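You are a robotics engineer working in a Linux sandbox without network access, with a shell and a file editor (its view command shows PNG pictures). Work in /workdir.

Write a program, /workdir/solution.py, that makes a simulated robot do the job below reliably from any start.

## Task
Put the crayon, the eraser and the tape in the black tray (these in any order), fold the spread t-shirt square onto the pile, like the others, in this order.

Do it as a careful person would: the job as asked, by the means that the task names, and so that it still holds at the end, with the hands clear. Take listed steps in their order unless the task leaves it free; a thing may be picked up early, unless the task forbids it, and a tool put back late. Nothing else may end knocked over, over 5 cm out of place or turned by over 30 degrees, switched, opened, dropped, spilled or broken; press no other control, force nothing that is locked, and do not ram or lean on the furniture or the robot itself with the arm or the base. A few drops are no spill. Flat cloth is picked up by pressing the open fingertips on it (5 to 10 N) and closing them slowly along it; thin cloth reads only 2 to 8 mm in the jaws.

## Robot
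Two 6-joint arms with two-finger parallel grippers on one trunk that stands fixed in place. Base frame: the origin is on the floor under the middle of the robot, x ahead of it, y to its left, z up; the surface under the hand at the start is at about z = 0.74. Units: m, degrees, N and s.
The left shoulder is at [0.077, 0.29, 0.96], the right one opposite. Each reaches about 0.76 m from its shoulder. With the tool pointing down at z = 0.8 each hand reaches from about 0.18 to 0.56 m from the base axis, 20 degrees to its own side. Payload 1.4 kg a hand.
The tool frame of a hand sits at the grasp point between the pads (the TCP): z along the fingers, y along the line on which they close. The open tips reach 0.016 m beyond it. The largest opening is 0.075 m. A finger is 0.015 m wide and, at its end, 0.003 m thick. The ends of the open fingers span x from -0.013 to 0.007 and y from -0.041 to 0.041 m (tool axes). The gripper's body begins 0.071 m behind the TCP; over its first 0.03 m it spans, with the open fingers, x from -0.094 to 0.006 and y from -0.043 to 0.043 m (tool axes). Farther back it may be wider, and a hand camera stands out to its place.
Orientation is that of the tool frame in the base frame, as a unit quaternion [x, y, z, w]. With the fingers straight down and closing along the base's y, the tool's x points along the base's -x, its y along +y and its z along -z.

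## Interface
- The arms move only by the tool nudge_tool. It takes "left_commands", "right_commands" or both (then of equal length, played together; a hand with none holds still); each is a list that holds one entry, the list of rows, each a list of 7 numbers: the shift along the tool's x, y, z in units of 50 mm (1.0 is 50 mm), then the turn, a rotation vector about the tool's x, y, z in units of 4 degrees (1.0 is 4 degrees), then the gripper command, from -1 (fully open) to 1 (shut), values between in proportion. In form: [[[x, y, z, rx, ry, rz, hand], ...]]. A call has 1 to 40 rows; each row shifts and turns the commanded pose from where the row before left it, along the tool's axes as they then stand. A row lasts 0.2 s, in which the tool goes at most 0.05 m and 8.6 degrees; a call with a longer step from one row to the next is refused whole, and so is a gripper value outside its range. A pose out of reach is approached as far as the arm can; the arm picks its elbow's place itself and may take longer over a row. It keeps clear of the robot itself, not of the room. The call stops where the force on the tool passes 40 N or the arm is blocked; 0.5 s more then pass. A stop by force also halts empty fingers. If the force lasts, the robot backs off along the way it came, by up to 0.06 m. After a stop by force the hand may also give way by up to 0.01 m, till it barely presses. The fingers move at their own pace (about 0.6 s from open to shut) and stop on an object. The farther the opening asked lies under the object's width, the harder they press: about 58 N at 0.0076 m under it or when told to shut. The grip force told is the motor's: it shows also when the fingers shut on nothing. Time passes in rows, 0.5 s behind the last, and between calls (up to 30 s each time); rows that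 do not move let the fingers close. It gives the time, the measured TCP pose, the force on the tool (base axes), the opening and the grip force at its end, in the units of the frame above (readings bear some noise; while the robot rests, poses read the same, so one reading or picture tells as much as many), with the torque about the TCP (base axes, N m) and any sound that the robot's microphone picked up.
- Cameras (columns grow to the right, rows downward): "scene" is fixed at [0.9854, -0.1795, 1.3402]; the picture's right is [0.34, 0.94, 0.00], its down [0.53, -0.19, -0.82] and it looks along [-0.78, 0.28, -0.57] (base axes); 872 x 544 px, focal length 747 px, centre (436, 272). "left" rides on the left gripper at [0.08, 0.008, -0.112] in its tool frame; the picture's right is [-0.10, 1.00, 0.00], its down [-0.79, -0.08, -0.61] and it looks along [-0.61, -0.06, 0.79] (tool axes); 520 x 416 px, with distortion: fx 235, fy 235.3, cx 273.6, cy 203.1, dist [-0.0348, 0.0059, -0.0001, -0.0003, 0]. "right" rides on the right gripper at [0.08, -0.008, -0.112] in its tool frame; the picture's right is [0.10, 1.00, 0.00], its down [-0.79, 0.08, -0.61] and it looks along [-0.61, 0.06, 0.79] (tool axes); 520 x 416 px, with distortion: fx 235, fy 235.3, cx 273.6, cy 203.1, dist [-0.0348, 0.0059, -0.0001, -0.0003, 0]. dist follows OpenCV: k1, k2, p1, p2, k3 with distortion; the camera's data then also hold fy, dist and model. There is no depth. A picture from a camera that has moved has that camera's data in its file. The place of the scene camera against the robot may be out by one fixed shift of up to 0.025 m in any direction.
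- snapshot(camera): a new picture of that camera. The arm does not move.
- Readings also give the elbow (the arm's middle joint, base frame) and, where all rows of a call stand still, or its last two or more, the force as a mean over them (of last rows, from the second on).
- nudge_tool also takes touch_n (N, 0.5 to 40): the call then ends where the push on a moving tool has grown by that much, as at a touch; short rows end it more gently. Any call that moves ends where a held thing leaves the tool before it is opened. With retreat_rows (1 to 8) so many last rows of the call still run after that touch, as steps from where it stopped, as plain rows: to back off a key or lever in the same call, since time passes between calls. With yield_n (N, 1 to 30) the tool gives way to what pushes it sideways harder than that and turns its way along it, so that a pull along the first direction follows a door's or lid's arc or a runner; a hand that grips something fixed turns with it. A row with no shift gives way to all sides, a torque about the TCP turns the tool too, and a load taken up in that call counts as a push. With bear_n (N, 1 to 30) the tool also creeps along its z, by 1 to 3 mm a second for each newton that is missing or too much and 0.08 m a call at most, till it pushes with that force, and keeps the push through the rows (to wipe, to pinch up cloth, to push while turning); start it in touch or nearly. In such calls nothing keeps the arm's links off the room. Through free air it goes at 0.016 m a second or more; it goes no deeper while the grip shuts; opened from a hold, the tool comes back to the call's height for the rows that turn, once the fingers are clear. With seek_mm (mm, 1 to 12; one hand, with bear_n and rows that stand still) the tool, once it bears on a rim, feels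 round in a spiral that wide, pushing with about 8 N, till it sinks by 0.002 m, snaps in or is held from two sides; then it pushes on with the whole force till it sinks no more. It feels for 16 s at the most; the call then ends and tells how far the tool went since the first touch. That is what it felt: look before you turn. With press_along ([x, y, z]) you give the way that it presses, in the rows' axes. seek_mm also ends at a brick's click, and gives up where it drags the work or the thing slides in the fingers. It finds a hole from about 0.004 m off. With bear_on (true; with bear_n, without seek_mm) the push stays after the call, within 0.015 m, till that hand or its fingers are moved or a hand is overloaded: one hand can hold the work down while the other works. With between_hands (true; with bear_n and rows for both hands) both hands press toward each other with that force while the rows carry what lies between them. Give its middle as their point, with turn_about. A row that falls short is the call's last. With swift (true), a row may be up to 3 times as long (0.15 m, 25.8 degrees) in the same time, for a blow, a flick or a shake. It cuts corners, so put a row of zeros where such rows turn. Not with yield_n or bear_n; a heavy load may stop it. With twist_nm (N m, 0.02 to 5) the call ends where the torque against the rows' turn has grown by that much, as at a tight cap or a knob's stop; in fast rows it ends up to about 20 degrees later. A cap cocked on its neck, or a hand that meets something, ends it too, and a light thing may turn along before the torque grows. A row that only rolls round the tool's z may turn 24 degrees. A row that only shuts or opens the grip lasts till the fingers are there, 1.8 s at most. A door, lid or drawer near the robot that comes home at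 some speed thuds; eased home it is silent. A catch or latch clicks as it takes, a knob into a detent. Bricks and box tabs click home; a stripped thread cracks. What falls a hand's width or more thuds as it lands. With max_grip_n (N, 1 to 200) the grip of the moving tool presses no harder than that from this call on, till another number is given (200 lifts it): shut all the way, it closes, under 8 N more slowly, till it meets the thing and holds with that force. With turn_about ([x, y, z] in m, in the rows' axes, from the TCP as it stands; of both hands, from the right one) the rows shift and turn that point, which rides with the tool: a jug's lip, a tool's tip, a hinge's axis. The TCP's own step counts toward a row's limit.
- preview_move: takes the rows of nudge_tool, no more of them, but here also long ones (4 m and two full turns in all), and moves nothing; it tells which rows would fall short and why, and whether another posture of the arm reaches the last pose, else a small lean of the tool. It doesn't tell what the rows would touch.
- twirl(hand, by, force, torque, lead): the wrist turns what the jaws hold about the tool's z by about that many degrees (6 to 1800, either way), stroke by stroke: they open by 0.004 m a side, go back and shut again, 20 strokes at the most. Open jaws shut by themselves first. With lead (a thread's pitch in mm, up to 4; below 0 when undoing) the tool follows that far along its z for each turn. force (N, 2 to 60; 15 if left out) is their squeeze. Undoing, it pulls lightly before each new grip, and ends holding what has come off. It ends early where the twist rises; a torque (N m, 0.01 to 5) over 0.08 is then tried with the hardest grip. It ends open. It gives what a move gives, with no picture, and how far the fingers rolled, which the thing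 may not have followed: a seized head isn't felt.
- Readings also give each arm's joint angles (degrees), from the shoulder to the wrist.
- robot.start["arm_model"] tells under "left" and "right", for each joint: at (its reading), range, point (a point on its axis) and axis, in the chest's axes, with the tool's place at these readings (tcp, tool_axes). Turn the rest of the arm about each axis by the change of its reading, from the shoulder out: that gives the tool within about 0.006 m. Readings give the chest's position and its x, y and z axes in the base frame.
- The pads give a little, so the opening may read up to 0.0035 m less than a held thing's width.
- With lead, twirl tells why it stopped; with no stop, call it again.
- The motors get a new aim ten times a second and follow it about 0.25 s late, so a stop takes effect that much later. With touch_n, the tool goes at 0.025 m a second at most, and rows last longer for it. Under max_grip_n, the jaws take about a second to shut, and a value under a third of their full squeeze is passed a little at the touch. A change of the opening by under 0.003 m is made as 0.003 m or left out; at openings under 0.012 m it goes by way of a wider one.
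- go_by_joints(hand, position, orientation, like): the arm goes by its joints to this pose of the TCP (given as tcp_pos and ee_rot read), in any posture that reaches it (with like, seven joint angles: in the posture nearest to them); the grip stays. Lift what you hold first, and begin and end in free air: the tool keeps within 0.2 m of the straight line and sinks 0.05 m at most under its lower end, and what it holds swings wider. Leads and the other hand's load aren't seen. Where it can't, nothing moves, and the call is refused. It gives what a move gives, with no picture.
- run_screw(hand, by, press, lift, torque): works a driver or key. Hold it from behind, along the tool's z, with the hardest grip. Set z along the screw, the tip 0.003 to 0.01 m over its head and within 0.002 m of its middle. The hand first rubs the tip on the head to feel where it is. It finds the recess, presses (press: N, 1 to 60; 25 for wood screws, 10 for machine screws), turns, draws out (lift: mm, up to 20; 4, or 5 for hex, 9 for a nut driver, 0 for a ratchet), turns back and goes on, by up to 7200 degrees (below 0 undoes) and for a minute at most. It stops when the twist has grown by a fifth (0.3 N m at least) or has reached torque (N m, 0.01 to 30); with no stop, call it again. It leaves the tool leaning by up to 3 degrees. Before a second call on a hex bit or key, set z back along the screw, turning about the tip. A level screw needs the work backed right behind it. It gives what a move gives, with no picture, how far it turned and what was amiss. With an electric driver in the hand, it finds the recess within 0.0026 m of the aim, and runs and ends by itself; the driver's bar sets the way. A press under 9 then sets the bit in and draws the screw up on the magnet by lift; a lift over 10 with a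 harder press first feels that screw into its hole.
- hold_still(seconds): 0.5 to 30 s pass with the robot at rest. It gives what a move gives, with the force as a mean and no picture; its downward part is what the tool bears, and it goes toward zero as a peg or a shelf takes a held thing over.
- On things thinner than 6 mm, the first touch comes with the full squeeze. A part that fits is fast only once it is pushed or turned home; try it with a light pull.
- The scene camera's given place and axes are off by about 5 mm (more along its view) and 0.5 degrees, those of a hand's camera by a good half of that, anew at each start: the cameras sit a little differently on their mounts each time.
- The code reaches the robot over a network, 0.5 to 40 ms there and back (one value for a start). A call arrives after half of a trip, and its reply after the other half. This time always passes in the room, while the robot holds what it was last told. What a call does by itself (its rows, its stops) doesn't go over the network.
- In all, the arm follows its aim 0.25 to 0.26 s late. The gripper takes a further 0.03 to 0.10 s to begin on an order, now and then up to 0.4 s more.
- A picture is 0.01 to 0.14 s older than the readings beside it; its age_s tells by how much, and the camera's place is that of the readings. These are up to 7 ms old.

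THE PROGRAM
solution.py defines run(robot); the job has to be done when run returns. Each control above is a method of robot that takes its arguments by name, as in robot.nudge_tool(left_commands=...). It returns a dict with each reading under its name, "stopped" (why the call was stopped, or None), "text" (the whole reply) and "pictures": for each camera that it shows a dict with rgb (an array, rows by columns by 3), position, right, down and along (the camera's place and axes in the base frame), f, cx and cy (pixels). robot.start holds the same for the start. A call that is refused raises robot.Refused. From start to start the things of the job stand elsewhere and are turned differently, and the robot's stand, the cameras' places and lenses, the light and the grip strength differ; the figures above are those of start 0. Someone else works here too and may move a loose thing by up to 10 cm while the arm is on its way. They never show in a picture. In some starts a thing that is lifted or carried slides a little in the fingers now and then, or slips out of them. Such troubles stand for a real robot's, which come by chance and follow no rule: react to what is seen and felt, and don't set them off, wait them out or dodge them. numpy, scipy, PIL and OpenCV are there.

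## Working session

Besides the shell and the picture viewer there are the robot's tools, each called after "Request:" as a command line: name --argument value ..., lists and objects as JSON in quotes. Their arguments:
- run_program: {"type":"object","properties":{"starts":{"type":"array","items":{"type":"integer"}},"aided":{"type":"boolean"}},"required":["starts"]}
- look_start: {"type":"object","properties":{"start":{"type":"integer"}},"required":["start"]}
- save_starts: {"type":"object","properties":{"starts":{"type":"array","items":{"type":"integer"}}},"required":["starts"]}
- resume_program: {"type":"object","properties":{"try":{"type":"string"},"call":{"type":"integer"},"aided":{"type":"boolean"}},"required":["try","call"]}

Start 0 reads:
t: 0.0
left_tcp_pos: [0.308, 0.1316, 0.9524]
left_ee_rot: [0.004, 1.0, 0.0, 0.003]
left_ft_force: [0.7, -0.2, 0.1]
left_wrist_torque: [0.03, -0.02, 0.0]
left_opening: 0.075
left_grip_force: 0.0
left_joint angles: [30.1, 14.2, 0.0, 94.8, 70.8, 90.2, 29.7]
left_elbow: [0.1341, 0.257, 1.2159]
right_tcp_pos: [0.3608, -0.1603, 0.9526]
right_ee_rot: [-0.002, 1.0, 0.003, 0.001]
right_ft_force: [-1.6, -0.5, -1.2]
right_wrist_torque: [0.01, -0.02, 0.0]
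right_opening: 0.075
right_grip_force: 0.0
right_joint angles: [22.0, 22.1, 0.0, 84.2, 73.5, 89.8, 21.7]
right_elbow: [0.171, -0.2548, 1.205]
chest position: [0.0001, 0.0001, 0.9602]
chest axes: [[1.0, -0.0004, 0.0], [0.0004, 1.0, 0.0], [0.0, 0.0, 1.0]]
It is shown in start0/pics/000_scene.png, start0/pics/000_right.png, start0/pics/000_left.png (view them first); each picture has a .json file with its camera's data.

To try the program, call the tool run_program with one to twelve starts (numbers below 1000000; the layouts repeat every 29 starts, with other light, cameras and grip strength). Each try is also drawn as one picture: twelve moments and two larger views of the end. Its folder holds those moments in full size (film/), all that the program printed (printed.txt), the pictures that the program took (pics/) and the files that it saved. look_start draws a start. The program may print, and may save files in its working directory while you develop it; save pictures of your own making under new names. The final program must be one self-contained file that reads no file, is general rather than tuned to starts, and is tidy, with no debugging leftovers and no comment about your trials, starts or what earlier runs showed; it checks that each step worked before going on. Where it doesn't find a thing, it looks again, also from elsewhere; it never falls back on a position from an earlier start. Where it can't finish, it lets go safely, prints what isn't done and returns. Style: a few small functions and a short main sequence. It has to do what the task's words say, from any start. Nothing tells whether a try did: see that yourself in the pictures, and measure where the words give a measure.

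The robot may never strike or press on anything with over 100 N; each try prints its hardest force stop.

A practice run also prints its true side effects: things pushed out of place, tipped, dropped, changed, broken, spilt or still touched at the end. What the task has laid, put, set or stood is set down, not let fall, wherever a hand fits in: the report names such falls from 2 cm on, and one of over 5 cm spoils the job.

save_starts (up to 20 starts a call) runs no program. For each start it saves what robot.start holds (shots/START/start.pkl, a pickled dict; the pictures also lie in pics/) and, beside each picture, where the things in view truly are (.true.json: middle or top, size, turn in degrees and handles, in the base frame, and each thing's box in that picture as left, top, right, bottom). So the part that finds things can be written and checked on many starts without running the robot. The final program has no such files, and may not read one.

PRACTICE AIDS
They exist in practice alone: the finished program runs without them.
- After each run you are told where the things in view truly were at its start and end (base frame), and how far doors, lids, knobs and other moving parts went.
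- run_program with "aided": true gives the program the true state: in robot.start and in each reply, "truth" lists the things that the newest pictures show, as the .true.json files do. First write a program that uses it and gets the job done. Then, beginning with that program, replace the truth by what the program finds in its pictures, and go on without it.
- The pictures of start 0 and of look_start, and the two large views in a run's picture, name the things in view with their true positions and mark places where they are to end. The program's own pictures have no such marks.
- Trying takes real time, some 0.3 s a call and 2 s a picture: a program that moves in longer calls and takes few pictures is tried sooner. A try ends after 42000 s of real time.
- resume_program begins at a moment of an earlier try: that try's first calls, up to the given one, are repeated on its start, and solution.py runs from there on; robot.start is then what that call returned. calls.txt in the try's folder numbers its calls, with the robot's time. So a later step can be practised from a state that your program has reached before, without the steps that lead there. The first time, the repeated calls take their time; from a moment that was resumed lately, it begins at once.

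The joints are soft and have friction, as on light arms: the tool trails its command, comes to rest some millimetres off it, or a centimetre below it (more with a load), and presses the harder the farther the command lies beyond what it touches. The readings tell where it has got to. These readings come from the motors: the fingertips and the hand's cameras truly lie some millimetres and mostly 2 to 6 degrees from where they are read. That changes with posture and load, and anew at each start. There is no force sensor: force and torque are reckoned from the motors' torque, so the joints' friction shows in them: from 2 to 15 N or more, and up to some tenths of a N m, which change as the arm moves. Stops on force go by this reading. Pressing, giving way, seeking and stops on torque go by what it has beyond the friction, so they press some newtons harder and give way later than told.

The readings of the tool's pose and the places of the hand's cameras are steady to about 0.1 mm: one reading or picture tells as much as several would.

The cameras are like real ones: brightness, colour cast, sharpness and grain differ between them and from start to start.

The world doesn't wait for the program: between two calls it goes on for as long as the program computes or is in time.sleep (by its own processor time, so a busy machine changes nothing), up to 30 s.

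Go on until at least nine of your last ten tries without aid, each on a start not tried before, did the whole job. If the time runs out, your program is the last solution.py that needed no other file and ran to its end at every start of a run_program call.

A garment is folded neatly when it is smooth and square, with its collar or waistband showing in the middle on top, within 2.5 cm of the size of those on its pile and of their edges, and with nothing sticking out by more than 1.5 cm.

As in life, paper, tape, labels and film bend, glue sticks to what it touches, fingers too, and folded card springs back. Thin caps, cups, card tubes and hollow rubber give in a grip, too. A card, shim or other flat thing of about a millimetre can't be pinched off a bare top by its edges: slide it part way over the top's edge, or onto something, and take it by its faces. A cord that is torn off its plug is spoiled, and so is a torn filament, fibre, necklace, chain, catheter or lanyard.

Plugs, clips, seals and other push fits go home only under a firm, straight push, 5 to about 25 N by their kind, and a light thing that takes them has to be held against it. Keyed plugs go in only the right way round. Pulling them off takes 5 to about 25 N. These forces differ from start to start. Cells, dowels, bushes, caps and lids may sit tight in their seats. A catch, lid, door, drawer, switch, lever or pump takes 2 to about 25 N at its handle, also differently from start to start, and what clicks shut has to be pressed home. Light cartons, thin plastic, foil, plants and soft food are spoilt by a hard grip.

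```bash
cd /workdir; ls -laR . | head -50; cat start0/pics/*.json; nproc; free -g; python3 -c "import cv2, scipy, numpy; print(cv2.__version__, scipy.__version__, numpy.__version__)"; pip list 2>/dev/null
```

```text
.:
total 16
drwxr-xr-x  4 agent agent 4096 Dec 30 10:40 .
drwxr-xr-x 22 root  root  4096 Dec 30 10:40 ..
drwxr-xr-x  2 agent agent 4096 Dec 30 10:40 pics
drwxr-xr-x  3 agent agent 4096 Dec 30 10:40 start0

./pics:
total 8
drwxr-xr-x 2 agent agent 4096 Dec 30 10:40 .
drwxr-xr-x 4 agent agent 4096 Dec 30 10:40 ..

./start0:
total 12
drwxr-xr-x 3 agent agent 4096 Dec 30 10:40 .
drwxr-xr-x 4 agent agent 4096 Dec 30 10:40 ..
drwxr-xr-x 2 agent agent 4096 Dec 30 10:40 pics

./start0/pics:
total 1328
drwxr-xr-x 2 agent agent   4096 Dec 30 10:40 .
drwxr-xr-x 3 agent agent   4096 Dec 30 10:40 ..
-rw-r--r-- 1 agent agent    280 Jan  1  1970 000_left.json
-rw-r--r-- 1 agent agent 292862 Jan  1  1970 000_left.png
-rw-r--r-- 1 agent agent    277 Jan  1  1970 000_right.json
-rw-r--r-- 1 agent agent 311694 Jan  1  1970 000_right.png
-rw-r--r-- 1 agent agent    198 Jan  1  1970 000_scene.json
-rw-r--r-- 1 agent agent 725878 Jan  1  1970 000_scene.png
{"position": [0.2278, 0.1402, 1.0631], "right": [0.1054, 0.9944, -0.0005], "down": [0.7833, -0.0827, 0.6162], "along": [0.6127, -0.0654, -0.7877], "f": 235.0, "cx": 273.6, "cy": 203.1, "fy": 235.3, "dist": [-0.0348, 0.0059, -0.0001, -0.0003, 0], "model": "radial", "age_s": 0.121}{"position": [0.2809, -0.1701, 1.0653], "right": [-0.0995, 0.9951, 0.0037], "down": [0.7861, 0.0763, 0.6134], "along": [0.61, 0.0639, -0.7898], "f": 235.0, "cx": 273.6, "cy": 203.1, "fy": 235.3, "dist": [-0.0348, 0.0059, -0.0001, -0.0003, 0], "model": "radial", "age_s": 0.118}{"position": [0.9854, -0.1795, 1.3402], "right": [0.3363, 0.9418, 0.0], "down":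 [0.5345, -0.1909, -0.8234], "along": [-0.7754, 0.2769, -0.5675], "f": 747.3, "cx": 436.0, "cy": 272.0, "age_s": 0.137}2
               total        used        free      shared  buff/cache   available
Mem:               3           0           3           0           0           3
Swap:              0           0           0
4.12.0 1.16.1 2.3.5
```

View /workdir/start0/pics/000_scene.png

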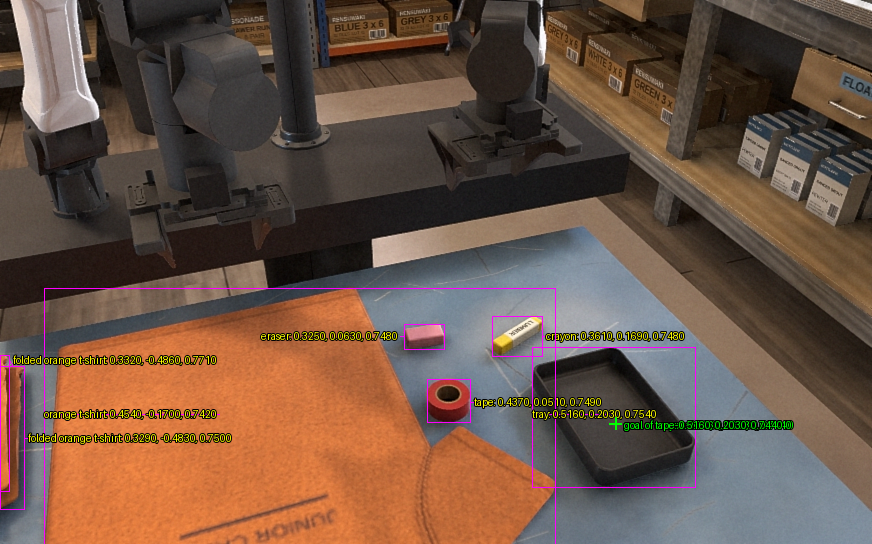

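View /workdir/start0/pics/000_right.png

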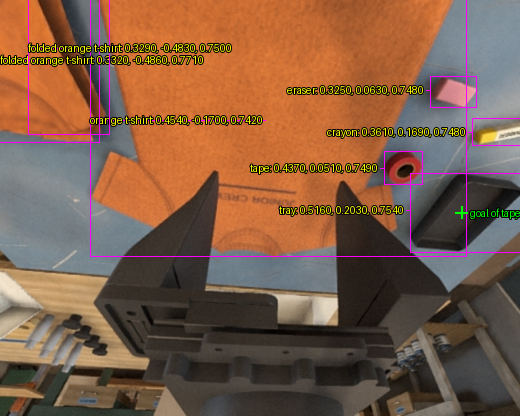

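View /workdir/start0/pics/000_left.png

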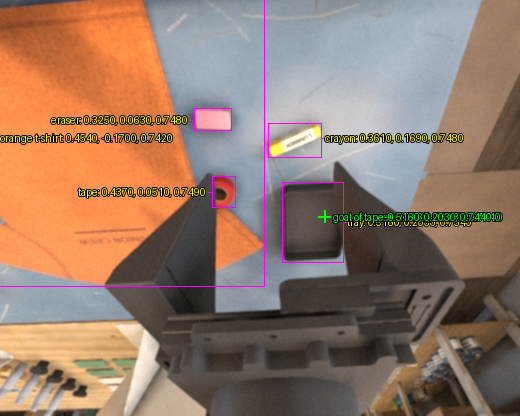

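Request:
save_starts --starts '[0,1,2,3,4,5,6,7,8,9,10,11,12,13,14,15,16,17,18,19]'

```text
shots/0: start.pkl, pics/000_scene.true.json, pics/000_right.true.json, pics/000_left.true.json
shots/1: start.pkl, pics/000_scene.true.json, pics/000_right.true.json, pics/000_left.true.json
shots/2: start.pkl, pics/000_scene.true.json, pics/000_right.true.json, pics/000_left.true.json
shots/3: start.pkl, pics/000_scene.true.json, pics/000_right.true.json, pics/000_left.true.json
shots/4: start.pkl, pics/000_scene.true.json, pics/000_right.true.json, pics/000_left.true.json
shots/5: start.pkl, pics/000_scene.true.json, pics/000_right.true.json, pics/000_left.true.json
shots/6: start.pkl, pics/000_scene.true.json, pics/000_right.true.json, pics/000_left.true.json
shots/7: start.pkl, pics/000_scene.true.json, pics/000_right.true.json, pics/000_left.true.json
shots/8: start.pkl, pics/000_scene.true.json, pics/000_right.true.json, pics/000_left.true.json
shots/9: start.pkl, pics/000_scene.true.json, pics/000_right.true.json, pics/000_left.true.json
shots/10: start.pkl, pics/000_scene.true.json, pics/000_right.true.json, pics/000_left.true.json
shots/11: start.pkl, pics/000_scene.true.json, pics/000_right.true.json, pics/000_left.true.json
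shots/12: start.pkl, pics/000_scene.true.json, pics/000_right.true.json, pics/000_left.true.json
shots/13: start.pkl, pics/000_scene.true.json, pics/000_right.true.json, pics/000_left.true.json
shots/14: start.pkl, pics/000_scene.true.json, pics/000_right.true.json, pics/000_left.true.json
shots/15: start.pkl, pics/000_scene.true.json, pics/000_right.true.json, pics/000_left.true.json
shots/16: start.pkl, pics/000_scene.true.json, pics/000_right.true.json, pics/000_left.true.json
shots/17: start.pkl, pics/000_scene.true.json, pics/000_right.true.json, pics/000_left.true.json
shots/18: start.pkl, pics/000_scene.true.json, pics/000_right.true.json, pics/000_left.true.json
shots/19: start.pkl, pics/000_scene.true.json, pics/000_right.true.json, pics/000_left.true.json
```

```bash
cd /workdir; ls; ls -R shots/0; for f in shots/0/pics/*.true.json; do echo $f; cat $f; echo; done; python3 -c "
import pickle
d=pickle.load(open('shots/0/start.pkl','rb'))
for k,v in d.items():
    if k=='pictures':
        for c,p in v.items(): print(c,{a:(b if a!='rgb' else b.shape) for a,b in p.items()})
    else: print(k,':',v)
"
```

```text
pics
shots
start0
shots/0:
pics
start.pkl

shots/0/pics:
000_left.json
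000_left.png
000_left.true.json
000_right.json
000_right.png
000_right.true.json
000_scene.json
000_scene.png
000_scene.true.json
shots/0/pics/000_left.true.json
{"time_s": 0.0, "things": [{"name": "crayon", "centre": [0.361, 0.169, 0.748], "size": [0.075, 0.016, 0.016], "yaw": -68.0, "tilt": 0, "foot_top_z": [0.74, 0.756], "box": [268, 123, 321, 157]}, {"name": "black tray", "top": [0.516, 0.203, 0.744], "size": [0.1, 0.15], "yaw": -91.0}, {"name": "eraser", "centre": [0.325, 0.063, 0.748], "size": [0.045, 0.024, 0.016], "yaw": -96.0, "tilt": 0, "foot_top_z": [0.74, 0.756], "box": [194, 108, 231, 130]}, {"name": "tape", "centre": [0.437, 0.051, 0.749], "size": [0.047, 0.047, 0.019], "yaw": -114.0, "tilt": 0, "foot_top_z": [0.74, 0.759], "box": [212, 176, 235, 207]}, {"name": "orange t-shirt", "centre": [0.454, -0.17, 0.742], "corners": [[0.194, -0.352, 0.743], [0.581, -0.445, 0.743], [0.581, 0.104, 0.743], [0.194, 0.012, 0.742]], "top_z": 0.747, "own_corners": [[0.194, 0.012, 0.742], [0.194, -0.352, 0.743], [0.581, -0.445, 0.743], [0.581, 0.104, 0.743]], "lies_open": 1.0, "neck": [0.678, -0.17, 0.742], "box": [-3, -6, 264, 286]}, {"name": "tray", "centre": [0.516, 0.203, 0.754], "size": [0.11, 0.16, 0.028], "yaw": -91.0, "tilt": 0, "foot_top_z": [0.74, 0.768], "box": [282, 182, 343, 262]}, {"name": "folded orange t-shirt", "centre": [0.332, -0.486, 0.771], "size": [0.215, 0.244, 0.021], "yaw": -89.0, "tilt": 0, "foot_top_z": [0.761, 0.781]}, {"name": "folded orange t-shirt", "centre": [0.329, -0.483, 0.75], "size": [0.215, 0.244, 0.021], "yaw": -91.0, "tilt": 0, "foot_top_z": [0.738, 0.762]}]}
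shots/0/pics/000_right.true.json
{"time_s": 0.0, "things": [{"name": "crayon", "centre": [0.361, 0.169, 0.748], "size": [0.075, 0.016, 0.016], "yaw": -68.0, "tilt": 0, "foot_top_z": [0.74, 0.756], "box": [472, 118, 539, 145]}, {"name": "black tray", "top": [0.516, 0.203, 0.744], "size": [0.1, 0.15], "yaw": -91.0}, {"name": "eraser", "centre": [0.325, 0.063, 0.748], "size": [0.045, 0.024, 0.016], "yaw": -96.0, "tilt": 0, "foot_top_z": [0.74, 0.756], "box": [430, 76, 476, 107]}, {"name": "tape", "centre": [0.437, 0.051, 0.749], "size": [0.047, 0.047, 0.019], "yaw": -114.0, "tilt": 0, "foot_top_z": [0.74, 0.759], "box": [384, 151, 422, 184]}, {"name": "orange t-shirt", "centre": [0.454, -0.17, 0.742], "corners": [[0.194, -0.352, 0.743], [0.581, -0.445, 0.743], [0.581, 0.104, 0.743], [0.194, 0.012, 0.742]], "top_z": 0.747, "own_corners": [[0.194, 0.012, 0.742], [0.194, -0.352, 0.743], [0.581, -0.445, 0.743], [0.581, 0.104, 0.743]], "lies_open": 1.0, "neck": [0.678, -0.17, 0.742], "box": [90, -19, 466, 256]}, {"name": "tray", "centre": [0.516, 0.203, 0.754], "size": [0.11, 0.16, 0.028], "yaw": -91.0, "tilt": 0, "foot_top_z": [0.74, 0.768], "box": [410, 173, 523, 252]}, {"name": "folded orange t-shirt", "centre": [0.332, -0.486, 0.771], "size": [0.215, 0.244, 0.021], "yaw": -89.0, "tilt": 0, "foot_top_z": [0.761, 0.781], "box": [-3, -19, 99, 142]}, {"name": "folded orange t-shirt", "centre": [0.329, -0.483, 0.75], "size": [0.215, 0.244, 0.021], "yaw": -91.0, "tilt": 0, "foot_top_z": [0.738, 0.762], "box": [28, -19, 109, 134]}]}
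shots/0/pics/000_scene.true.json
{"time_s": 0.0, "things": [{"name": "crayon", "centre": [0.361, 0.169, 0.748], "size": [0.075, 0.016, 0.016], "yaw": -68.0, "tilt": 0, "foot_top_z": [0.74, 0.756], "box": [492, 316, 542, 356]}, {"name": "black tray", "top": [0.516, 0.203, 0.744], "size": [0.1, 0.15], "yaw": -91.0}, {"name": "eraser", "centre": [0.325, 0.063, 0.748], "size": [0.045, 0.024, 0.016], "yaw": -96.0, "tilt": 0, "foot_top_z": [0.74, 0.756], "box": [404, 324, 444, 349]}, {"name": "tape", "centre": [0.437, 0.051, 0.749], "size": [0.047, 0.047, 0.019], "yaw": -114.0, "tilt": 0, "foot_top_z": [0.74, 0.759], "box": [427, 379, 470, 422]}, {"name": "orange t-shirt", "centre": [0.454, -0.17, 0.742], "corners": [[0.194, -0.352, 0.743], [0.581, -0.445, 0.743], [0.581, 0.104, 0.743], [0.194, 0.012, 0.742]], "top_z": 0.747, "own_corners": [[0.194, 0.012, 0.742], [0.194, -0.352, 0.743], [0.581, -0.445, 0.743], [0.581, 0.104, 0.743]], "lies_open": 1.0, "neck": [0.678, -0.17, 0.742], "box": [44, 288, 555, 544]}, {"name": "tray", "centre": [0.516, 0.203, 0.754], "size": [0.11, 0.16, 0.028], "yaw": -91.0, "tilt": 0, "foot_top_z": [0.74, 0.768], "box": [532, 347, 695, 487]}, {"name": "folded orange t-shirt", "centre": [0.332, -0.486, 0.771], "size": [0.215, 0.244, 0.021], "yaw": -89.0, "tilt": 0, "foot_top_z": [0.761, 0.781], "box": [0, 355, 9, 491]}, {"name": "folded orange t-shirt", "centre": [0.329, -0.483, 0.75], "size": [0.215, 0.244, 0.021], "yaw": -91.0, "tilt": 0, "foot_top_z": [0.738, 0.762], "box": [0, 366, 24, 509]}]}
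stopped : None
text : t: 0.0
left_tcp_pos: [0.308, 0.1316, 0.9524]
left_ee_rot: [0.004, 1.0, 0.0, 0.003]
left_ft_force: [0.7, -0.2, 0.1]
left_wrist_torque: [0.03, -0.02, 0.0]
left_opening: 0.075
left_grip_force: 0.0
left_joint angles: [30.1, 14.2, 0.0, 94.8, 70.8, 90.2, 29.7]
left_elbow: [0.1341, 0.257, 1.2159]
right_tcp_pos: [0.3608, -0.1603, 0.9526]
right_ee_rot: [-0.002, 1.0, 0.003, 0.001]
right_ft_force: [-1.6, -0.5, -1.2]
right_wrist_torque: [0.01, -0.02, 0.0]
right_opening: 0.075
right_grip_force: 0.0
right_joint angles: [22.0, 22.1, 0.0, 84.2, 73.5, 89.8, 21.7]
right_elbow: [0.171, -0.2548, 1.205]
chest position: [0.0001, 0.0001, 0.9602]
chest axes: [[1.0, -0.0004, 0.0], [0.0004, 1.0, 0.0], [0.0, 0.0, 1.0]]
t : 0.0
left_tcp_pos : [0.308, 0.1316, 0.9524]
left_ee_rot : [0.004, 1.0, 0.0, 0.003]
left_ft_force : [0.7, -0.2, 0.1]
left_wrist_torque : [0.03, -0.02, 0.0]
left_opening : 0.075
left_grip_force : 0.0
left_joint angles : [30.1, 14.2, 0.0, 94.8, 70.8, 90.2, 29.7]
left_elbow : [0.1341, 0.257, 1.2159]
right_tcp_pos : [0.3608, -0.1603, 0.9526]
right_ee_rot : [-0.002, 1.0, 0.003, 0.001]
right_ft_force : [-1.6, -0.5, -1.2]
right_wrist_torque : [0.01, -0.02, 0.0]
right_opening : 0.075
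right_grip_force : 0.0
right_joint angles : [22.0, 22.1, 0.0, 84.2, 73.5, 89.8, 21.7]
right_elbow : [0.171, -0.2548, 1.205]
chest position : [0.0001, 0.0001, 0.9602]
chest axes : [[1.0, -0.0004, 0.0], [0.0004, 1.0, 0.0], [0.0, 0.0, 1.0]]
scene {'position': array([ 0.9854, -0.1795,  1.3402]), 'right': array([0.3363, 0.9418, 0.    ]), 'down': array([ 0.5345, -0.1909, -0.8234]), 'along': array([-0.7754,  0.2769, -0.5675]), 'f': 747.3, 'cx': 436.0, 'cy': 272.0, 'age_s': 0.137, 'rgb': (544, 872, 3)}
right {'position': array([ 0.2809, -0.1701,  1.0653]), 'right': array([-0.0995,  0.9951,  0.0037]), 'down': array([0.7861, 0.0763, 0.6134]), 'along': array([ 0.61  ,  0.0639, -0.7898]), 'f': 235.0, 'cx': 273.6, 'cy': 203.1, 'fy': 235.3, 'dist': array([-0.0348,  0.0059, -0.0001, -0.0003,  0.    ]), 'model': 'radial', 'age_s': 0.118, 'rgb': (416, 520, 3)}
left {'position': array([0.2278, 0.1402, 1.0631]), 'right': array([ 1.054e-01,  9.944e-01, -5.000e-04]), 'down': array([ 0.7833, -0.0827,  0.6162]), 'along': array([ 0.6127, -0.0654, -0.7877]), 'f': 235.0, 'cx': 273.6, 'cy': 203.1, 'fy': 235.3, 'dist': array([-0.0348,  0.0059, -0.0001, -0.0003,  0.    ]), 'model': 'radial', 'age_s': 0.121, 'rgb': (416, 520, 3)}
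arm_model : {'left': {'at': [30.06, 14.22, 0.0, 94.76, 70.76, 90.17, 29.73], 'range': [[-148.0, 173.0], [-88.0, 118.0], [0.0, 0.0], [2.0, 175.0], [-88.0, 88.0], [2.0, 178.0], [-118.0, 118.0]], 'point': [[0.06, 0.3, -0.0409], [0.0773, 0.29, 0.0], [0.0773, 0.29, 0.0], [0.1334, 0.2575, 0.2559], [0.3508, 0.1316, 0.233], [0.3853, 0.1117, 0.1592], [0.3513, 0.1315, 0.1237]], 'axis': [[0.0, 0.0, -1.0], [0.5009, 0.8655, 0.0], [0.0, 0.0, 0.0], [0.5009, 0.8655, 0.0], [0.5009, 0.8655, 0.0], [0.8655, -0.5009, 0.0046], [-0.0054, -0.0002, 1.0]], 'slides': [False, False, False, False, False, False, False], 'tcp': [0.308, 0.1318, -0.0076], 'tool_axes': [[-1.0, 0.0059, -0.0054], [0.0059, 1.0, 0.0002], [0.0054, 0.0002, -1.0]]}, 'right': {'at': [21.98, 22.15, 0.0, 84.21, 73.47, 89.76, 21.75], 'range': [[-148.0, 173.0], [-88.0, 118.0], [0.0, 0.0], [2.0, 175.0], [-88.0, 88.0], [2.0, 178.0], [-118.0, 118.0]], 'point': [[0.06, -0.3, -0.0409], [0.0785, -0.2925, 0.0], [0.0785, -0.2925, 0.0], [0.1708, -0.2552, 0.2445], [0.4045, -0.1609, 0.2331], [0.4413, -0.1461, 0.1592], [0.4048, -0.1607, 0.1238]], 'axis': [[0.0, 0.0, 1.0], [-0.3743, 0.9273, 0.0], [0.0, 0.0, 0.0], [-0.3743, 0.9273, 0.0], [-0.3743, 0.9273, 0.0], [-0.9273, -0.3743, -0.003], [0.0012, 0.0049, -1.0]], 'slides': [False, False, False, False, False, False, False], 'tcp': [0.3609, -0.1602, -0.0073], 'tool_axes': [[-1.0, -0.0041, -0.0013], [-0.0041, 1.0, 0.0049], [0.0012, 0.0049, -1.0]]}}
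```

Request:
save_starts --starts '[20,21,22,23,24,25,26,27,28,29,30,31,32,33,34,35,36,37,38,39]'

```text
shots/20: start.pkl, pics/000_scene.true.json, pics/000_right.true.json, pics/000_left.true.json
shots/21: start.pkl, pics/000_scene.true.json, pics/000_right.true.json, pics/000_left.true.json
shots/22: start.pkl, pics/000_scene.true.json, pics/000_right.true.json, pics/000_left.true.json
shots/23: start.pkl, pics/000_scene.true.json, pics/000_right.true.json, pics/000_left.true.json
shots/24: start.pkl, pics/000_scene.true.json, pics/000_right.true.json, pics/000_left.true.json
shots/25: start.pkl, pics/000_scene.true.json, pics/000_right.true.json, pics/000_left.true.json
shots/26: start.pkl, pics/000_scene.true.json, pics/000_right.true.json, pics/000_left.true.json
shots/27: start.pkl, pics/000_scene.true.json, pics/000_right.true.json, pics/000_left.true.json
shots/28: start.pkl, pics/000_scene.true.json, pics/000_right.true.json, pics/000_left.true.json
shots/29: start.pkl, pics/000_scene.true.json, pics/000_right.true.json, pics/000_left.true.json
shots/30: start.pkl, pics/000_scene.true.json, pics/000_right.true.json, pics/000_left.true.json
shots/31: start.pkl, pics/000_scene.true.json, pics/000_right.true.json, pics/000_left.true.json
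shots/32: start.pkl, pics/000_scene.true.json, pics/000_right.true.json, pics/000_left.true.json
shots/33: start.pkl, pics/000_scene.true.json, pics/000_right.true.json, pics/000_left.true.json
shots/34: start.pkl, pics/000_scene.true.json, pics/000_right.true.json, pics/000_left.true.json
shots/35: start.pkl, pics/000_scene.true.json, pics/000_right.true.json, pics/000_left.true.json
shots/36: start.pkl, pics/000_scene.true.json, pics/000_right.true.json, pics/000_left.true.json
shots/37: start.pkl, pics/000_scene.true.json, pics/000_right.true.json, pics/000_left.true.json
shots/38: start.pkl, pics/000_scene.true.json, pics/000_right.true.json, pics/000_left.true.json
shots/39: start.pkl, pics/000_scene.true.json, pics/000_right.true.json, pics/000_left.true.json
```

```bash
cd /workdir; mkdir -p dev; cat > dev/table.py <<'E'
import json,pickle,glob,os
import numpy as np
for s in range(40):
    if not os.path.exists(f'shots/{s}'): continue
    th={}
    for c in ['scene','left','right']:
        for t in json.load(open(f'shots/{s}/pics/000_{c}.true.json'))['things']:
            th[(t['name'],tuple(t.get('centre',t.get('top'))))]=t
    d=pickle.load(open(f'shots/{s}/start.pkl','rb'))
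    print('==',s,'L',d['left_tcp_pos'],'R',d['right_tcp_pos'],'cam',d['pictures']['scene']['position'],d['pictures']['scene']['along'],d['pictures']['scene']['f'])
    for k,t in sorted(th.items()):
        if 'corners' in t: print('   ',k,t['own_corners'],t.get('neck'))
        else: print('   ',k,t.get('size'),t.get('yaw'))
E
python3 dev/table.py | head -180
```

```text
== 0 L [0.308, 0.1316, 0.9524] R [0.3608, -0.1603, 0.9526] cam [ 0.9854 -0.1795  1.3402] [-0.7754  0.2769 -0.5675] 747.3
    ('black tray', (0.516, 0.203, 0.744)) [0.1, 0.15] -91.0
    ('crayon', (0.361, 0.169, 0.748)) [0.075, 0.016, 0.016] -68.0
    ('eraser', (0.325, 0.063, 0.748)) [0.045, 0.024, 0.016] -96.0
    ('folded orange t-shirt', (0.329, -0.483, 0.75)) [0.215, 0.244, 0.021] -91.0
    ('folded orange t-shirt', (0.332, -0.486, 0.771)) [0.215, 0.244, 0.021] -89.0
    ('orange t-shirt', (0.454, -0.17, 0.742)) [[0.194, 0.012, 0.742], [0.194, -0.352, 0.743], [0.581, -0.445, 0.743], [0.581, 0.104, 0.743]] [0.678, -0.17, 0.742]
    ('tape', (0.437, 0.051, 0.749)) [0.047, 0.047, 0.019] -114.0
    ('tray', (0.516, 0.203, 0.754)) [0.11, 0.16, 0.028] -91.0
== 1 L [0.3573, 0.1669, 0.9527] R [0.2582, -0.0866, 1.0072] cam [0.601  0.4368 1.587 ] [-0.2876 -0.3966 -0.8718] 608.5
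    ('black tray', (0.484, 0.238, 0.744)) [0.1, 0.15] -89.0
    ('crayon', (0.198, 0.061, 0.748)) [0.075, 0.016, 0.016] -98.0
    ('eraser', (0.331, 0.209, 0.748)) [0.045, 0.024, 0.016] 115.0
    ('orange t-shirt', (0.454, -0.17, 0.742)) [[0.194, 0.012, 0.742], [0.194, -0.352, 0.743], [0.581, -0.445, 0.743], [0.581, 0.104, 0.743]] [0.678, -0.17, 0.742]
    ('tape', (0.434, 0.126, 0.749)) [0.047, 0.047, 0.019] -74.0
    ('tray', (0.484, 0.238, 0.754)) [0.11, 0.16, 0.028] -89.0
== 2 L [0.2961, 0.1559, 0.976] R [0.31, -0.1272, 0.9858] cam [ 1.2748 -0.0179  1.7577] [-0.6769  0.0687 -0.7328] 747.3
    ('black tray', (0.622, 0.237, 0.744)) [0.1, 0.15] -59.0
    ('crayon', (0.397, 0.247, 0.748)) [0.075, 0.016, 0.016] -67.0
    ('eraser', (0.427, 0.073, 0.748)) [0.045, 0.024, 0.016] -82.0
    ('folded orange t-shirt', (0.379, -0.483, 0.75)) [0.215, 0.244, 0.021] -91.0
    ('folded orange t-shirt', (0.382, -0.486, 0.771)) [0.215, 0.244, 0.021] -89.0
    ('orange t-shirt', (0.504, -0.17, 0.742)) [[0.244, 0.012, 0.742], [0.244, -0.352, 0.743], [0.631, -0.445, 0.743], [0.631, 0.104, 0.743]] [0.728, -0.17, 0.742]
    ('tape', (0.501, 0.099, 0.749)) [0.047, 0.047, 0.019] -68.0
    ('tray', (0.622, 0.237, 0.754)) [0.11, 0.16, 0.028] -59.0
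== 3 L [0.2803, 0.2794, 1.0067] R [0.2724, -0.0323, 0.9525] cam [0.9564 0.2534 1.5458] [-0.5903 -0.1512 -0.7929] 577.9
    ('black tray', (0.601, 0.337, 0.744)) [0.1, 0.15] -87.0
    ('crayon', (0.444, 0.253, 0.748)) [0.075, 0.016, 0.016] -62.0
    ('eraser', (0.284, 0.27, 0.748)) [0.045, 0.024, 0.016] -165.0
    ('folded orange t-shirt', (0.379, -0.383, 0.75)) [0.215, 0.244, 0.021] -91.0
    ('folded orange t-shirt', (0.382, -0.386, 0.771)) [0.215, 0.244, 0.021] -89.0
    ('orange t-shirt', (0.504, -0.07, 0.742)) [[0.244, 0.112, 0.742], [0.244, -0.252, 0.743], [0.631, -0.345, 0.743], [0.631, 0.204, 0.743]] [0.728, -0.07, 0.742]
    ('tape', (0.521, 0.226, 0.749)) [0.047, 0.047, 0.019] -116.0
    ('tray', (0.601, 0.337, 0.754)) [0.11, 0.16, 0.028] -87.0
== 4 L [0.3347, 0.209, 0.9526] R [0.2663, -0.0633, 1.0115] cam [ 0.7579 -0.3782  1.4581] [-0.4725  0.5152 -0.7151] 734.7
    ('black tray', (0.508, 0.267, 0.744)) [0.1, 0.15] -81.0
    ('crayon', (0.344, 0.127, 0.748)) [0.075, 0.016, 0.016] -107.0
    ('eraser', (0.313, 0.224, 0.748)) [0.045, 0.024, 0.016] 27.0
    ('orange t-shirt', (0.504, -0.12, 0.742)) [[0.244, 0.062, 0.742], [0.244, -0.302, 0.743], [0.631, -0.394, 0.743], [0.631, 0.154, 0.743]] [0.728, -0.12, 0.742]
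    ('tape', (0.453, 0.153, 0.749)) [0.047, 0.047, 0.019] -86.0
    ('tray', (0.508, 0.267, 0.754)) [0.11, 0.16, 0.028] -81.0
== 5 L [0.3689, 0.2676, 0.9525] R [0.3264, -0.0758, 0.9526] cam [ 0.9824 -0.3073  1.3351] [-0.6913  0.4615 -0.5559] 747.3
    ('black tray', (0.565, 0.278, 0.744)) [0.1, 0.15] -98.0
    ('crayon', (0.286, 0.127, 0.748)) [0.075, 0.016, 0.016] -77.0
    ('eraser', (0.41, 0.098, 0.748)) [0.045, 0.024, 0.016] -123.0
    ('folded orange t-shirt', (0.379, -0.433, 0.75)) [0.215, 0.244, 0.021] -91.0
    ('folded orange t-shirt', (0.382, -0.436, 0.771)) [0.215, 0.244, 0.021] -89.0
    ('orange t-shirt', (0.504, -0.12, 0.742)) [[0.244, 0.062, 0.742], [0.244, -0.302, 0.743], [0.631, -0.395, 0.743], [0.631, 0.154, 0.743]] [0.728, -0.12, 0.742]
    ('tape', (0.332, 0.237, 0.749)) [0.047, 0.047, 0.019] -99.0
    ('tray', (0.565, 0.278, 0.754)) [0.11, 0.16, 0.028] -98.0
== 6 L [0.3836, 0.188, 0.9526] R [0.3192, -0.0984, 0.9529] cam [ 1.2378 -0.2572  1.6654] [-0.7269  0.2769 -0.6285] 747.3
    ('black tray', (0.545, 0.253, 0.744)) [0.1, 0.15] -60.0
    ('crayon', (0.307, 0.223, 0.748)) [0.075, 0.016, 0.016] -25.0
    ('eraser', (0.306, 0.106, 0.748)) [0.045, 0.024, 0.016] -91.0
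    ('folded orange t-shirt', (0.33, -0.482, 0.75)) [0.215, 0.244, 0.021] -91.0
    ('folded orange t-shirt', (0.333, -0.486, 0.771)) [0.215, 0.244, 0.021] -89.0
    ('orange t-shirt', (0.454, -0.17, 0.742)) [[0.194, 0.012, 0.742], [0.194, -0.352, 0.743], [0.581, -0.444, 0.743], [0.581, 0.104, 0.743]] [0.678, -0.17, 0.742]
    ('tape', (0.43, 0.089, 0.749)) [0.047, 0.047, 0.019] -108.0
    ('tray', (0.545, 0.253, 0.754)) [0.11, 0.16, 0.028] -60.0
== 7 L [0.3155, 0.1078, 0.9527] R [0.3022, -0.1427, 0.9839] cam [0.8731 0.3059 1.3806] [-0.635  -0.383  -0.6709] 594.1
    ('black tray', (0.44, 0.189, 0.744)) [0.1, 0.15] -76.0
    ('crayon', (0.289, 0.051, 0.748)) [0.075, 0.016, 0.016] -62.0
    ('eraser', (0.3, 0.157, 0.748)) [0.045, 0.024, 0.016] -176.0
    ('folded orange t-shirt', (0.329, -0.533, 0.75)) [0.215, 0.244, 0.021] -91.0
    ('folded orange t-shirt', (0.332, -0.536, 0.771)) [0.215, 0.244, 0.021] -89.0
    ('orange t-shirt', (0.454, -0.22, 0.742)) [[0.194, -0.038, 0.742], [0.194, -0.402, 0.743], [0.581, -0.495, 0.743], [0.581, 0.054, 0.743]] [0.678, -0.22, 0.742]
    ('tape', (0.41, 0.003, 0.749)) [0.047, 0.047, 0.019] -97.0
    ('tray', (0.44, 0.189, 0.754)) [0.11, 0.16, 0.028] -76.0
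== 8 L [0.3642, 0.2111, 0.9525] R [0.3076, -0.1304, 0.9527] cam [ 0.8787 -0.3425  1.4453] [-0.5562  0.4476 -0.7002] 702.2
    ('black tray', (0.562, 0.222, 0.744)) [0.1, 0.15] -80.0
    ('crayon', (0.333, 0.077, 0.748)) [0.075, 0.016, 0.016] -97.0
    ('eraser', (0.421, 0.216, 0.748)) [0.045, 0.024, 0.016] -120.0
    ('folded orange t-shirt', (0.429, -0.483, 0.75)) [0.215, 0.244, 0.021] -91.0
    ('folded orange t-shirt', (0.432, -0.486, 0.771)) [0.215, 0.244, 0.021] -89.0
    ('orange t-shirt', (0.554, -0.17, 0.742)) [[0.294, 0.012, 0.742], [0.294, -0.352, 0.743], [0.681, -0.445, 0.743], [0.681, 0.104, 0.743]] [0.778, -0.17, 0.742]
    ('tape', (0.517, 0.081, 0.749)) [0.047, 0.047, 0.019] -66.0
    ('tray', (0.562, 0.222, 0.754)) [0.11, 0.16, 0.028] -80.0
== 9 L [0.3138, 0.1173, 0.9993] R [0.2969, -0.1516, 1.0156] cam [1.2956 0.366  1.5486] [-0.7171 -0.327  -0.6155] 747.3
    ('black tray', (0.565, 0.18, 0.744)) [0.1, 0.15] -104.0
    ('crayon', (0.402, 0.01, 0.748)) [0.075, 0.016, 0.016] -95.0
    ('eraser', (0.344, 0.108, 0.748)) [0.045, 0.024, 0.016] -92.0
    ('orange t-shirt', (0.554, -0.22, 0.742)) [[0.294, -0.038, 0.742], [0.294, -0.402, 0.743], [0.681, -0.495, 0.743], [0.681, 0.054, 0.743]] [0.778, -0.22, 0.742]
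    ('tape', (0.472, 0.018, 0.749)) [0.047, 0.047, 0.019] -65.0
    ('tray', (0.565, 0.18, 0.754)) [0.11, 0.16, 0.028] -104.0
== 10 L [0.3079, 0.1329, 0.9525] R [0.3207, -0.0979, 0.9528] cam [1.014  0.1596 1.3443] [-0.7532 -0.1931 -0.6289] 697.4
    ('black tray', (0.492, 0.225, 0.744)) [0.1, 0.15] -104.0
    ('crayon', (0.375, 0.098, 0.748)) [0.075, 0.016, 0.016] -94.0
    ('eraser', (0.416, 0.049, 0.748)) [0.045, 0.024, 0.016] -84.0
    ('folded orange t-shirt', (0.429, -0.483, 0.75)) [0.215, 0.244, 0.021] -91.0
    ('folded orange t-shirt', (0.432, -0.486, 0.771)) [0.215, 0.244, 0.021] -89.0
    ('orange t-shirt', (0.554, -0.17, 0.742)) [[0.294, 0.012, 0.742], [0.294, -0.352, 0.743], [0.681, -0.445, 0.743], [0.681, 0.104, 0.743]] [0.778, -0.17, 0.742]
    ('tape', (0.56, 0.095, 0.749)) [0.047, 0.047, 0.019] -100.0
    ('tray', (0.492, 0.225, 0.754)) [0.11, 0.16, 0.028] -104.0
== 11 L [0.3441, 0.2773, 0.9853] R [0.272, -0.0347, 0.9523] cam [1.0199 0.0138 1.3129] [-0.8353  0.1201 -0.5364] 747.3
    ('black tray', (0.46, 0.307, 0.744)) [0.1, 0.15] -77.0
    ('crayon', (0.271, 0.13, 0.748)) [0.075, 0.016, 0.016] -84.0
    ('eraser', (0.349, 0.142, 0.748)) [0.045, 0.024, 0.016] -94.0
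    ('folded orange t-shirt', (0.332, -0.436, 0.771)) [0.215, 0.244, 0.021] -89.0
    ('orange t-shirt', (0.454, -0.12, 0.742)) [[0.194, 0.062, 0.742], [0.194, -0.302, 0.743], [0.581, -0.395, 0.743], [0.581, 0.154, 0.743]] [0.678, -0.12, 0.742]
    ('tape', (0.435, 0.153, 0.749)) [0.047, 0.047, 0.019] -104.0
    ('tray', (0.46, 0.307, 0.754)) [0.11, 0.16, 0.028] -77.0
== 12 L [0.3268, 0.0688, 0.9528] R [0.2933, -0.159, 0.9925] cam [ 1.0252 -0.2991  1.305 ] [-0.7635  0.3542 -0.54  ] 747.3
    ('black tray', (0.54, 0.136, 0.744)) [0.1, 0.15] -105.0
    ('crayon', (0.376, -0.001, 0.748)) [0.075, 0.016, 0.016] -108.0
    ('eraser', (0.307, -0.046, 0.748)) [0.045, 0.024, 0.016] 179.0
    ('orange t-shirt', (0.504, -0.27, 0.742)) [[0.244, -0.088, 0.742], [0.244, -0.452, 0.743], [0.631, -0.545, 0.743], [0.631, 0.004, 0.743]] [0.728, -0.27, 0.742]
    ('tape', (0.448, -0.011, 0.749)) [0.047, 0.047, 0.019] -74.0
    ('tray', (0.54, 0.136, 0.754)) [0.11, 0.16, 0.028] -105.0
== 13 L [0.3167, 0.1082, 0.9899] R [0.3079, -0.129, 0.9527] cam [0.6871 0.4431 1.5478] [-0.3723 -0.4512 -0.8111] 536.0
    ('black tray', (0.558, 0.191, 0.744)) [0.1, 0.15] -87.0
    ('crayon', (0.272, 0.054, 0.748)) [0.075, 0.016, 0.016] 82.0
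    ('eraser', (0.425, 0.008, 0.748)) [0.045, 0.024, 0.016] -110.0
    ('folded orange t-shirt', (0.332, -0.536, 0.771)) [0.215, 0.244, 0.021] -89.0
    ('orange t-shirt', (0.454, -0.22, 0.742)) [[0.194, -0.038, 0.742], [0.194, -0.402, 0.743], [0.581, -0.495, 0.743], [0.581, 0.054, 0.743]] [0.678, -0.22, 0.742]
    ('tape', (0.441, 0.077, 0.749)) [0.047, 0.047, 0.019] -89.0
    ('tray', (0.558, 0.191, 0.754)) [0.11, 0.16, 0.028] -87.0
== 14 L [0.312, 0.2437, 0.9764] R [0.266, -0.061, 1.0032] cam [0.9779 0.1034 1.5149] [-0.6607 -0.0072 -0.7506] 652.1
    ('black tray', (0.581, 0.304, 0.744)) [0.1, 0.15] -93.0
    ('crayon', (0.32, 0.197, 0.748)) [0.075, 0.016, 0.016] -114.0
    ('eraser', (0.433, 0.162, 0.748)) [0.045, 0.024, 0.016] -102.0
    ('orange t-shirt', (0.504, -0.12, 0.742)) [[0.244, 0.062, 0.742], [0.244, -0.302, 0.743], [0.631, -0.395, 0.743], [0.631, 0.154, 0.743]] [0.728, -0.12, 0.742]
    ('tape', (0.493, 0.16, 0.749)) [0.047, 0.047, 0.019] -88.0
    ('tray', (0.581, 0.304, 0.754)) [0.11, 0.16, 0.028] -93.0
== 15 L [0.3508, 0.338, 0.9524] R [0.2717, -0.0307, 0.9527] cam [ 0.8687 -0.0043  1.5552] [-0.6178  0.1518 -0.7716] 747.3
    ('black tray', (0.511, 0.328, 0.744)) [0.1, 0.15] -69.0
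    ('crayon', (0.328, 0.24, 0.748)) [0.075, 0.016, 0.016] 160.0
    ('eraser', (0.334, 0.153, 0.748)) [0.045, 0.024, 0.016] -112.0
    ('folded orange t-shirt', (0.329, -0.383, 0.75)) [0.215, 0.244, 0.021] -91.0
    ('folded orange t-shirt', (0.332, -0.386, 0.771)) [0.215, 0.244, 0.021] -89.0
    ('orange t-shirt', (0.454, -0.07, 0.742)) [[0.194, 0.112, 0.742], [0.194, -0.252, 0.743], [0.581, -0.345, 0.743], [0.581, 0.204, 0.743]] [0.678, -0.07, 0.742]
    ('tape', (0.432, 0.185, 0.749)) [0.047, 0.047, 0.019] -102.0
    ('tray', (0.511, 0.328, 0.754)) [0.11, 0.16, 0.028] -69.0
== 16 L [0.32, 0.1006, 0.9525] R [0.3559, -0.1718, 0.9525] cam [ 1.0684 -0.1219  1.3528] [-0.7953  0.1699 -0.5819] 735.1
    ('black tray', (0.58, 0.157, 0.744)) [0.1, 0.15] -115.0
    ('crayon', (0.29, 0.028, 0.748)) [0.075, 0.016, 0.016] 165.0
    ('eraser', (0.32, 0.114, 0.748)) [0.045, 0.024, 0.016] -61.0
    ('folded orange t-shirt', (0.379, -0.533, 0.75)) [0.215, 0.244, 0.021] -91.0
    ('folded orange t-shirt', (0.382, -0.536, 0.771)) [0.215, 0.244, 0.021] -89.0
    ('orange t-shirt', (0.504, -0.22, 0.742)) [[0.244, -0.038, 0.742], [0.244, -0.402, 0.743], [0.631, -0.495, 0.743], [0.631, 0.054, 0.743]] [0.728, -0.22, 0.742]
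    ('tape', (0.436, -0.004, 0.749)) [0.047, 0.047, 0.019] -85.0
    ('tray', (0.58, 0.157, 0.754)) [0.11, 0.16, 0.028] -115.0
== 17 L [0.309, 0.1234, 0.9816] R [0.3804, -0.2147, 0.9528] cam [ 0.88   -0.0607  1.3702] [-0.757   0.1067 -0.6447] 747.3
    ('black tray', (0.336, 0.199, 0.744)) [0.1, 0.15] -64.0
    ('crayon', (0.288, -0.001, 0.748)) [0.075, 0.016, 0.016] 164.0
    ('eraser', (0.357, 0.074, 0.748)) [0.045, 0.024, 0.016] -67.0
    ('folded orange t-shirt', (0.329, -0.533, 0.75)) [0.215, 0.244, 0.021] -91.0
    ('folded orange t-shirt', (0.332, -0.536, 0.771)) [0.215, 0.244, 0.021] -89.0
    ('orange t-shirt', (0.454, -0.22, 0.742)) [[0.194, -0.038, 0.742], [0.194, -0.402, 0.743], [0.581, -0.495, 0.743], [0.581, 0.054, 0.743]] [0.678, -0.22, 0.742]
    ('tape', (0.431, 0.011, 0.749)) [0.047, 0.047, 0.019] -83.0
    ('tray', (0.336, 0.199, 0.754)) [0.11, 0.16, 0.028] -64.0
== 18 L [0.3052, 0.1353, 0.9957] R [0.259, -0.0855, 0.9922] cam [ 0.8273 -0.4341  1.3734] [-0.4683  0.5944 -0.6538] 700.6
    ('black tray', (0.516, 0.253, 0.744)) [0.1, 0.15] -113.0
    ('crayon', (0.716, 0.148, 0.748)) [0.075, 0.016, 0.016] -14.0
    ('eraser', (0.419, 0.084, 0.748)) [0.045, 0.024, 0.016] -135.0
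    ('orange t-shirt', (0.554, -0.17, 0.742)) [[0.294, 0.012, 0.742], [0.294, -0.352, 0.743], [0.681, -0.445, 0.743], [0.681, 0.104, 0.743]] [0.778, -0.17, 0.742]
    ('tape', (0.527, 0.08, 0.749)) [0.047, 0.047, 0.019] -84.0
    ('tray', (0.516, 0.253, 0.754)) [0.11, 0.16, 0.028] -113.0
== 19 L [0.3587, 0.2699, 0.9525] R [0.2678, -0.0595, 0.9948] cam [ 0.8603 -0.2759  1.5344] [-0.5131  0.3948 -0.7621] 747.3
    ('black tray', (0.623, 0.246, 0.744)) [0.1, 0.15] -93.0
    ('crayon', (0.331, 0.155, 0.748)) [0.075, 0.016, 0.016] 166.0
    ('eraser', (0.418, 0.144, 0.748)) [0.045, 0.024, 0.016] -91.0
    ('orange t-shirt', (0.504, -0.12, 0.742)) [[0.244, 0.062, 0.742], [0.244, -0.302, 0.743], [0.631, -0.395, 0.743], [0.631, 0.154, 0.743]] [0.728, -0.12, 0.742]
    ('tape', (0.485, 0.173, 0.749)) [0.047, 0.047, 0.019] -95.0
    ('tray', (0.623, 0.246, 0.754)) [0.11, 0.16, 0.028] -93.0
== 20 L [0.3769, 0.3357, 0.9526] R [0.3244, -0.0834, 0.9526] cam [0.8851 0.0633 1.5406] [-0.6318  0.0135 -0.775 ] 645.5
    ('black tray', (0.513, 0.259, 0.744)) [0.1, 0.15] -111.0
    ('crayon', (0.274, 0.14, 0.748)) [0.075, 0.016, 0.016] 82.0
    ('eraser', (0.347, 0.131, 0.748)) [0.045, 0.024, 0.016] -61.0
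    ('folded orange t-shirt', (0.329, -0.433, 0.75)) [0.215, 0.244, 0.021] -91.0
    ('folded orange t-shirt', (0.332, -0.436, 0.771)) [0.215, 0.244, 0.021] -89.0
    ('orange t-shirt', (0.454, -0.12, 0.742)) [[0.194, 0.062, 0.742], [0.194, -0.302, 0.743], [0.581, -0.395, 0.743], [0.581, 0.154, 0.743]] [0.678, -0.12, 0.742]
    ('tape', (0.259, 0.25, 0.749)) [0.047, 0.047, 0.019] 102.0
    ('tray', (0.513, 0.259, 0.754)) [0.11, 0.16, 0.028] -111.0
== 21 L [0.3349, 0.2098, 0.9525] R [0.3072, -0.1304, 1.0044] cam [ 0.9056 -0.0437  1.4794] [-0.6788  0.1067 -0.7265] 744.3
    ('black tray', (0.504, 0.219, 0.744)) [0.1, 0.15] -83.0
    ('crayon', (0.324, 0.064, 0.748)) [0.075, 0.016, 0.016] -131.0
    ('eraser', (0.409, 0.111, 0.748)) [0.045, 0.024, 0.016] -121.0
    ('folded orange t-shirt', (0.379, -0.483, 0.75)) [0.215, 0.244, 0.021] -91.0
    ('folded orange t-shirt', (0.382, -0.486, 0.771)) [0.215, 0.244, 0.021] -89.0
    ('orange t-shirt', (0.504, -0.17, 0.742)) [[0.244, 0.012, 0.742], [0.244, -0.352, 0.743], [0.631, -0.445, 0.743], [0.631, 0.104, 0.743]] [0.728, -0.17, 0.742]Traceback (most recent call last):
  File "/workdir/dev/table.py", line 12, in <module>
    if 'corners' in t: print('   ',k,t['own_corners'],t.get('neck'))
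                       ~~~~~^^^^^^^^^^^^^^^^^^^^^^^^^^^^^^^^^^^^^^^^
BrokenPipeError: [Errno 32] Broken pipe
```

```bash
cd /workdir; cat > dev/t2.py <<'E'
import json,pickle,glob,os
import numpy as np
for s in range(21,31):
    th={}
    for c in ['scene','left','right']:
        for t in json.load(open(f'shots/{s}/pics/000_{c}.true.json'))['things']:
            th[t['name']]=t
    print(s, {k[:8]:(t.get('centre')[:2],t.get('yaw')) for k,t in th.items() if 'centre' in t})
E
python3 dev/t2.py
cat > dev/mont.py <<'E'
import sys,cv2,numpy as np
def mont(files,cols,w,out,labels=None):
    ims=[]
    for i,f in enumerate(files):
        im=cv2.imread(f) if isinstance(f,str) else f
        h=int(im.shape[0]*w/im.shape[1]); im=cv2.resize(im,(w,h),interpolation=cv2.INTER_AREA if w<im.shape[1] else cv2.INTER_CUBIC)
        lab=labels[i] if labels else (f.split('/')[-1] if isinstance(f,str) else str(i))
        cv2.putText(im,lab,(3,14),0,0.5,(0,255,255),1)
        ims.append(im)
    H=max(i.shape[0] for i in ims)
    ims=[cv2.copyMakeBorder(i,0,H-i.shape[0],0,0,0) for i in ims]
    while len(ims)%cols: ims.append(np.zeros_like(ims[0]))
    cv2.imwrite(out,np.vstack([np.hstack(ims[i:i+cols]) for i in range(0,len(ims),cols)]))
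if __name__=='__main__':
    mont(sys.argv[4:],int(sys.argv[2]),int(sys.argv[3]),sys.argv[1])
E
python3 -c "
import sys; sys.path.insert(0,'dev')
from mont import mont
mont([f'shots/{s}/pics/000_scene.png' for s in range(0,16)],4,480,'dev/m1.png',[str(s) for s in range(16)])
mont([f'shots/{s}/pics/000_scene.png' for s in range(16,32)],4,480,'dev/m2.png',[str(s) for s in range(16,32)])
"
```

```text
21 {'crayon': ([0.324, 0.064], -131.0), 'eraser': ([0.409, 0.111], -121.0), 'tape': ([0.485, 0.105], -97.0), 'orange t': ([0.504, -0.17], None), 'tray': ([0.504, 0.219], -83.0), 'folded o': ([0.379, -0.483], -91.0)}
22 {'crayon': ([0.344, 0.019], 147.0), 'eraser': ([0.454, 0.028], -112.0), 'tape': ([0.486, -0.043], -93.0), 'orange t': ([0.504, -0.27], None), 'tray': ([0.385, 0.151], -99.0), 'folded o': ([0.382, -0.586], -89.0)}
23 {'crayon': ([0.446, 0.103], -91.0), 'eraser': ([0.275, 0.036], 0.0), 'tape': ([0.391, 0.107], -72.0), 'orange t': ([0.454, -0.17], None), 'tray': ([0.525, 0.223], -95.0)}
24 {'crayon': ([0.291, 0.251], 142.0), 'eraser': ([0.276, 0.175], -73.0), 'tape': ([0.442, 0.195], -66.0), 'orange t': ([0.454, -0.07], None), 'tray': ([0.517, 0.316], -102.0), 'folded o': ([0.329, -0.383], -91.0)}
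25 {'crayon': ([0.266, 0.076], -107.0), 'eraser': ([0.378, 0.114], -147.0), 'tape': ([0.484, 0.086], -121.0), 'orange t': ([0.504, -0.17], None), 'tray': ([0.563, 0.236], -126.0), 'folded o': ([0.379, -0.483], -91.0)}
26 {'crayon': ([0.276, 0.189], -170.0), 'eraser': ([0.374, 0.216], -118.0), 'tape': ([0.435, 0.174], -85.0), 'orange t': ([0.454, -0.07], None), 'tray': ([0.524, 0.296], -79.0), 'folded o': ([0.329, -0.383], -91.0)}
27 {'crayon': ([0.347, 0.144], -102.0), 'eraser': ([0.394, 0.224], 31.0), 'tape': ([0.496, 0.16], -72.0), 'orange t': ([0.554, -0.12], None), 'tray': ([0.535, 0.288], -81.0)}
28 {'crayon': ([0.349, 0.055], -115.0), 'eraser': ([0.465, 0.046], -84.0), 'tape': ([0.533, 0.052], -93.0), 'orange t': ([0.504, -0.22], None), 'tray': ([0.608, 0.173], -91.0)}
29 {'crayon': ([0.361, 0.169], -68.0), 'eraser': ([0.325, 0.063], -96.0), 'tape': ([0.437, 0.051], -114.0), 'orange t': ([0.454, -0.17], None), 'tray': ([0.516, 0.203], -91.0), 'folded o': ([0.329, -0.483], -91.0)}
30 {'crayon': ([0.198, 0.061], -98.0), 'eraser': ([0.33, 0.209], 115.0), 'tape': ([0.434, 0.126], -74.0), 'orange t': ([0.454, -0.17], None), 'tray': ([0.484, 0.239], -89.0), 'folded o': ([0.33, -0.482], -91.0)}
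```

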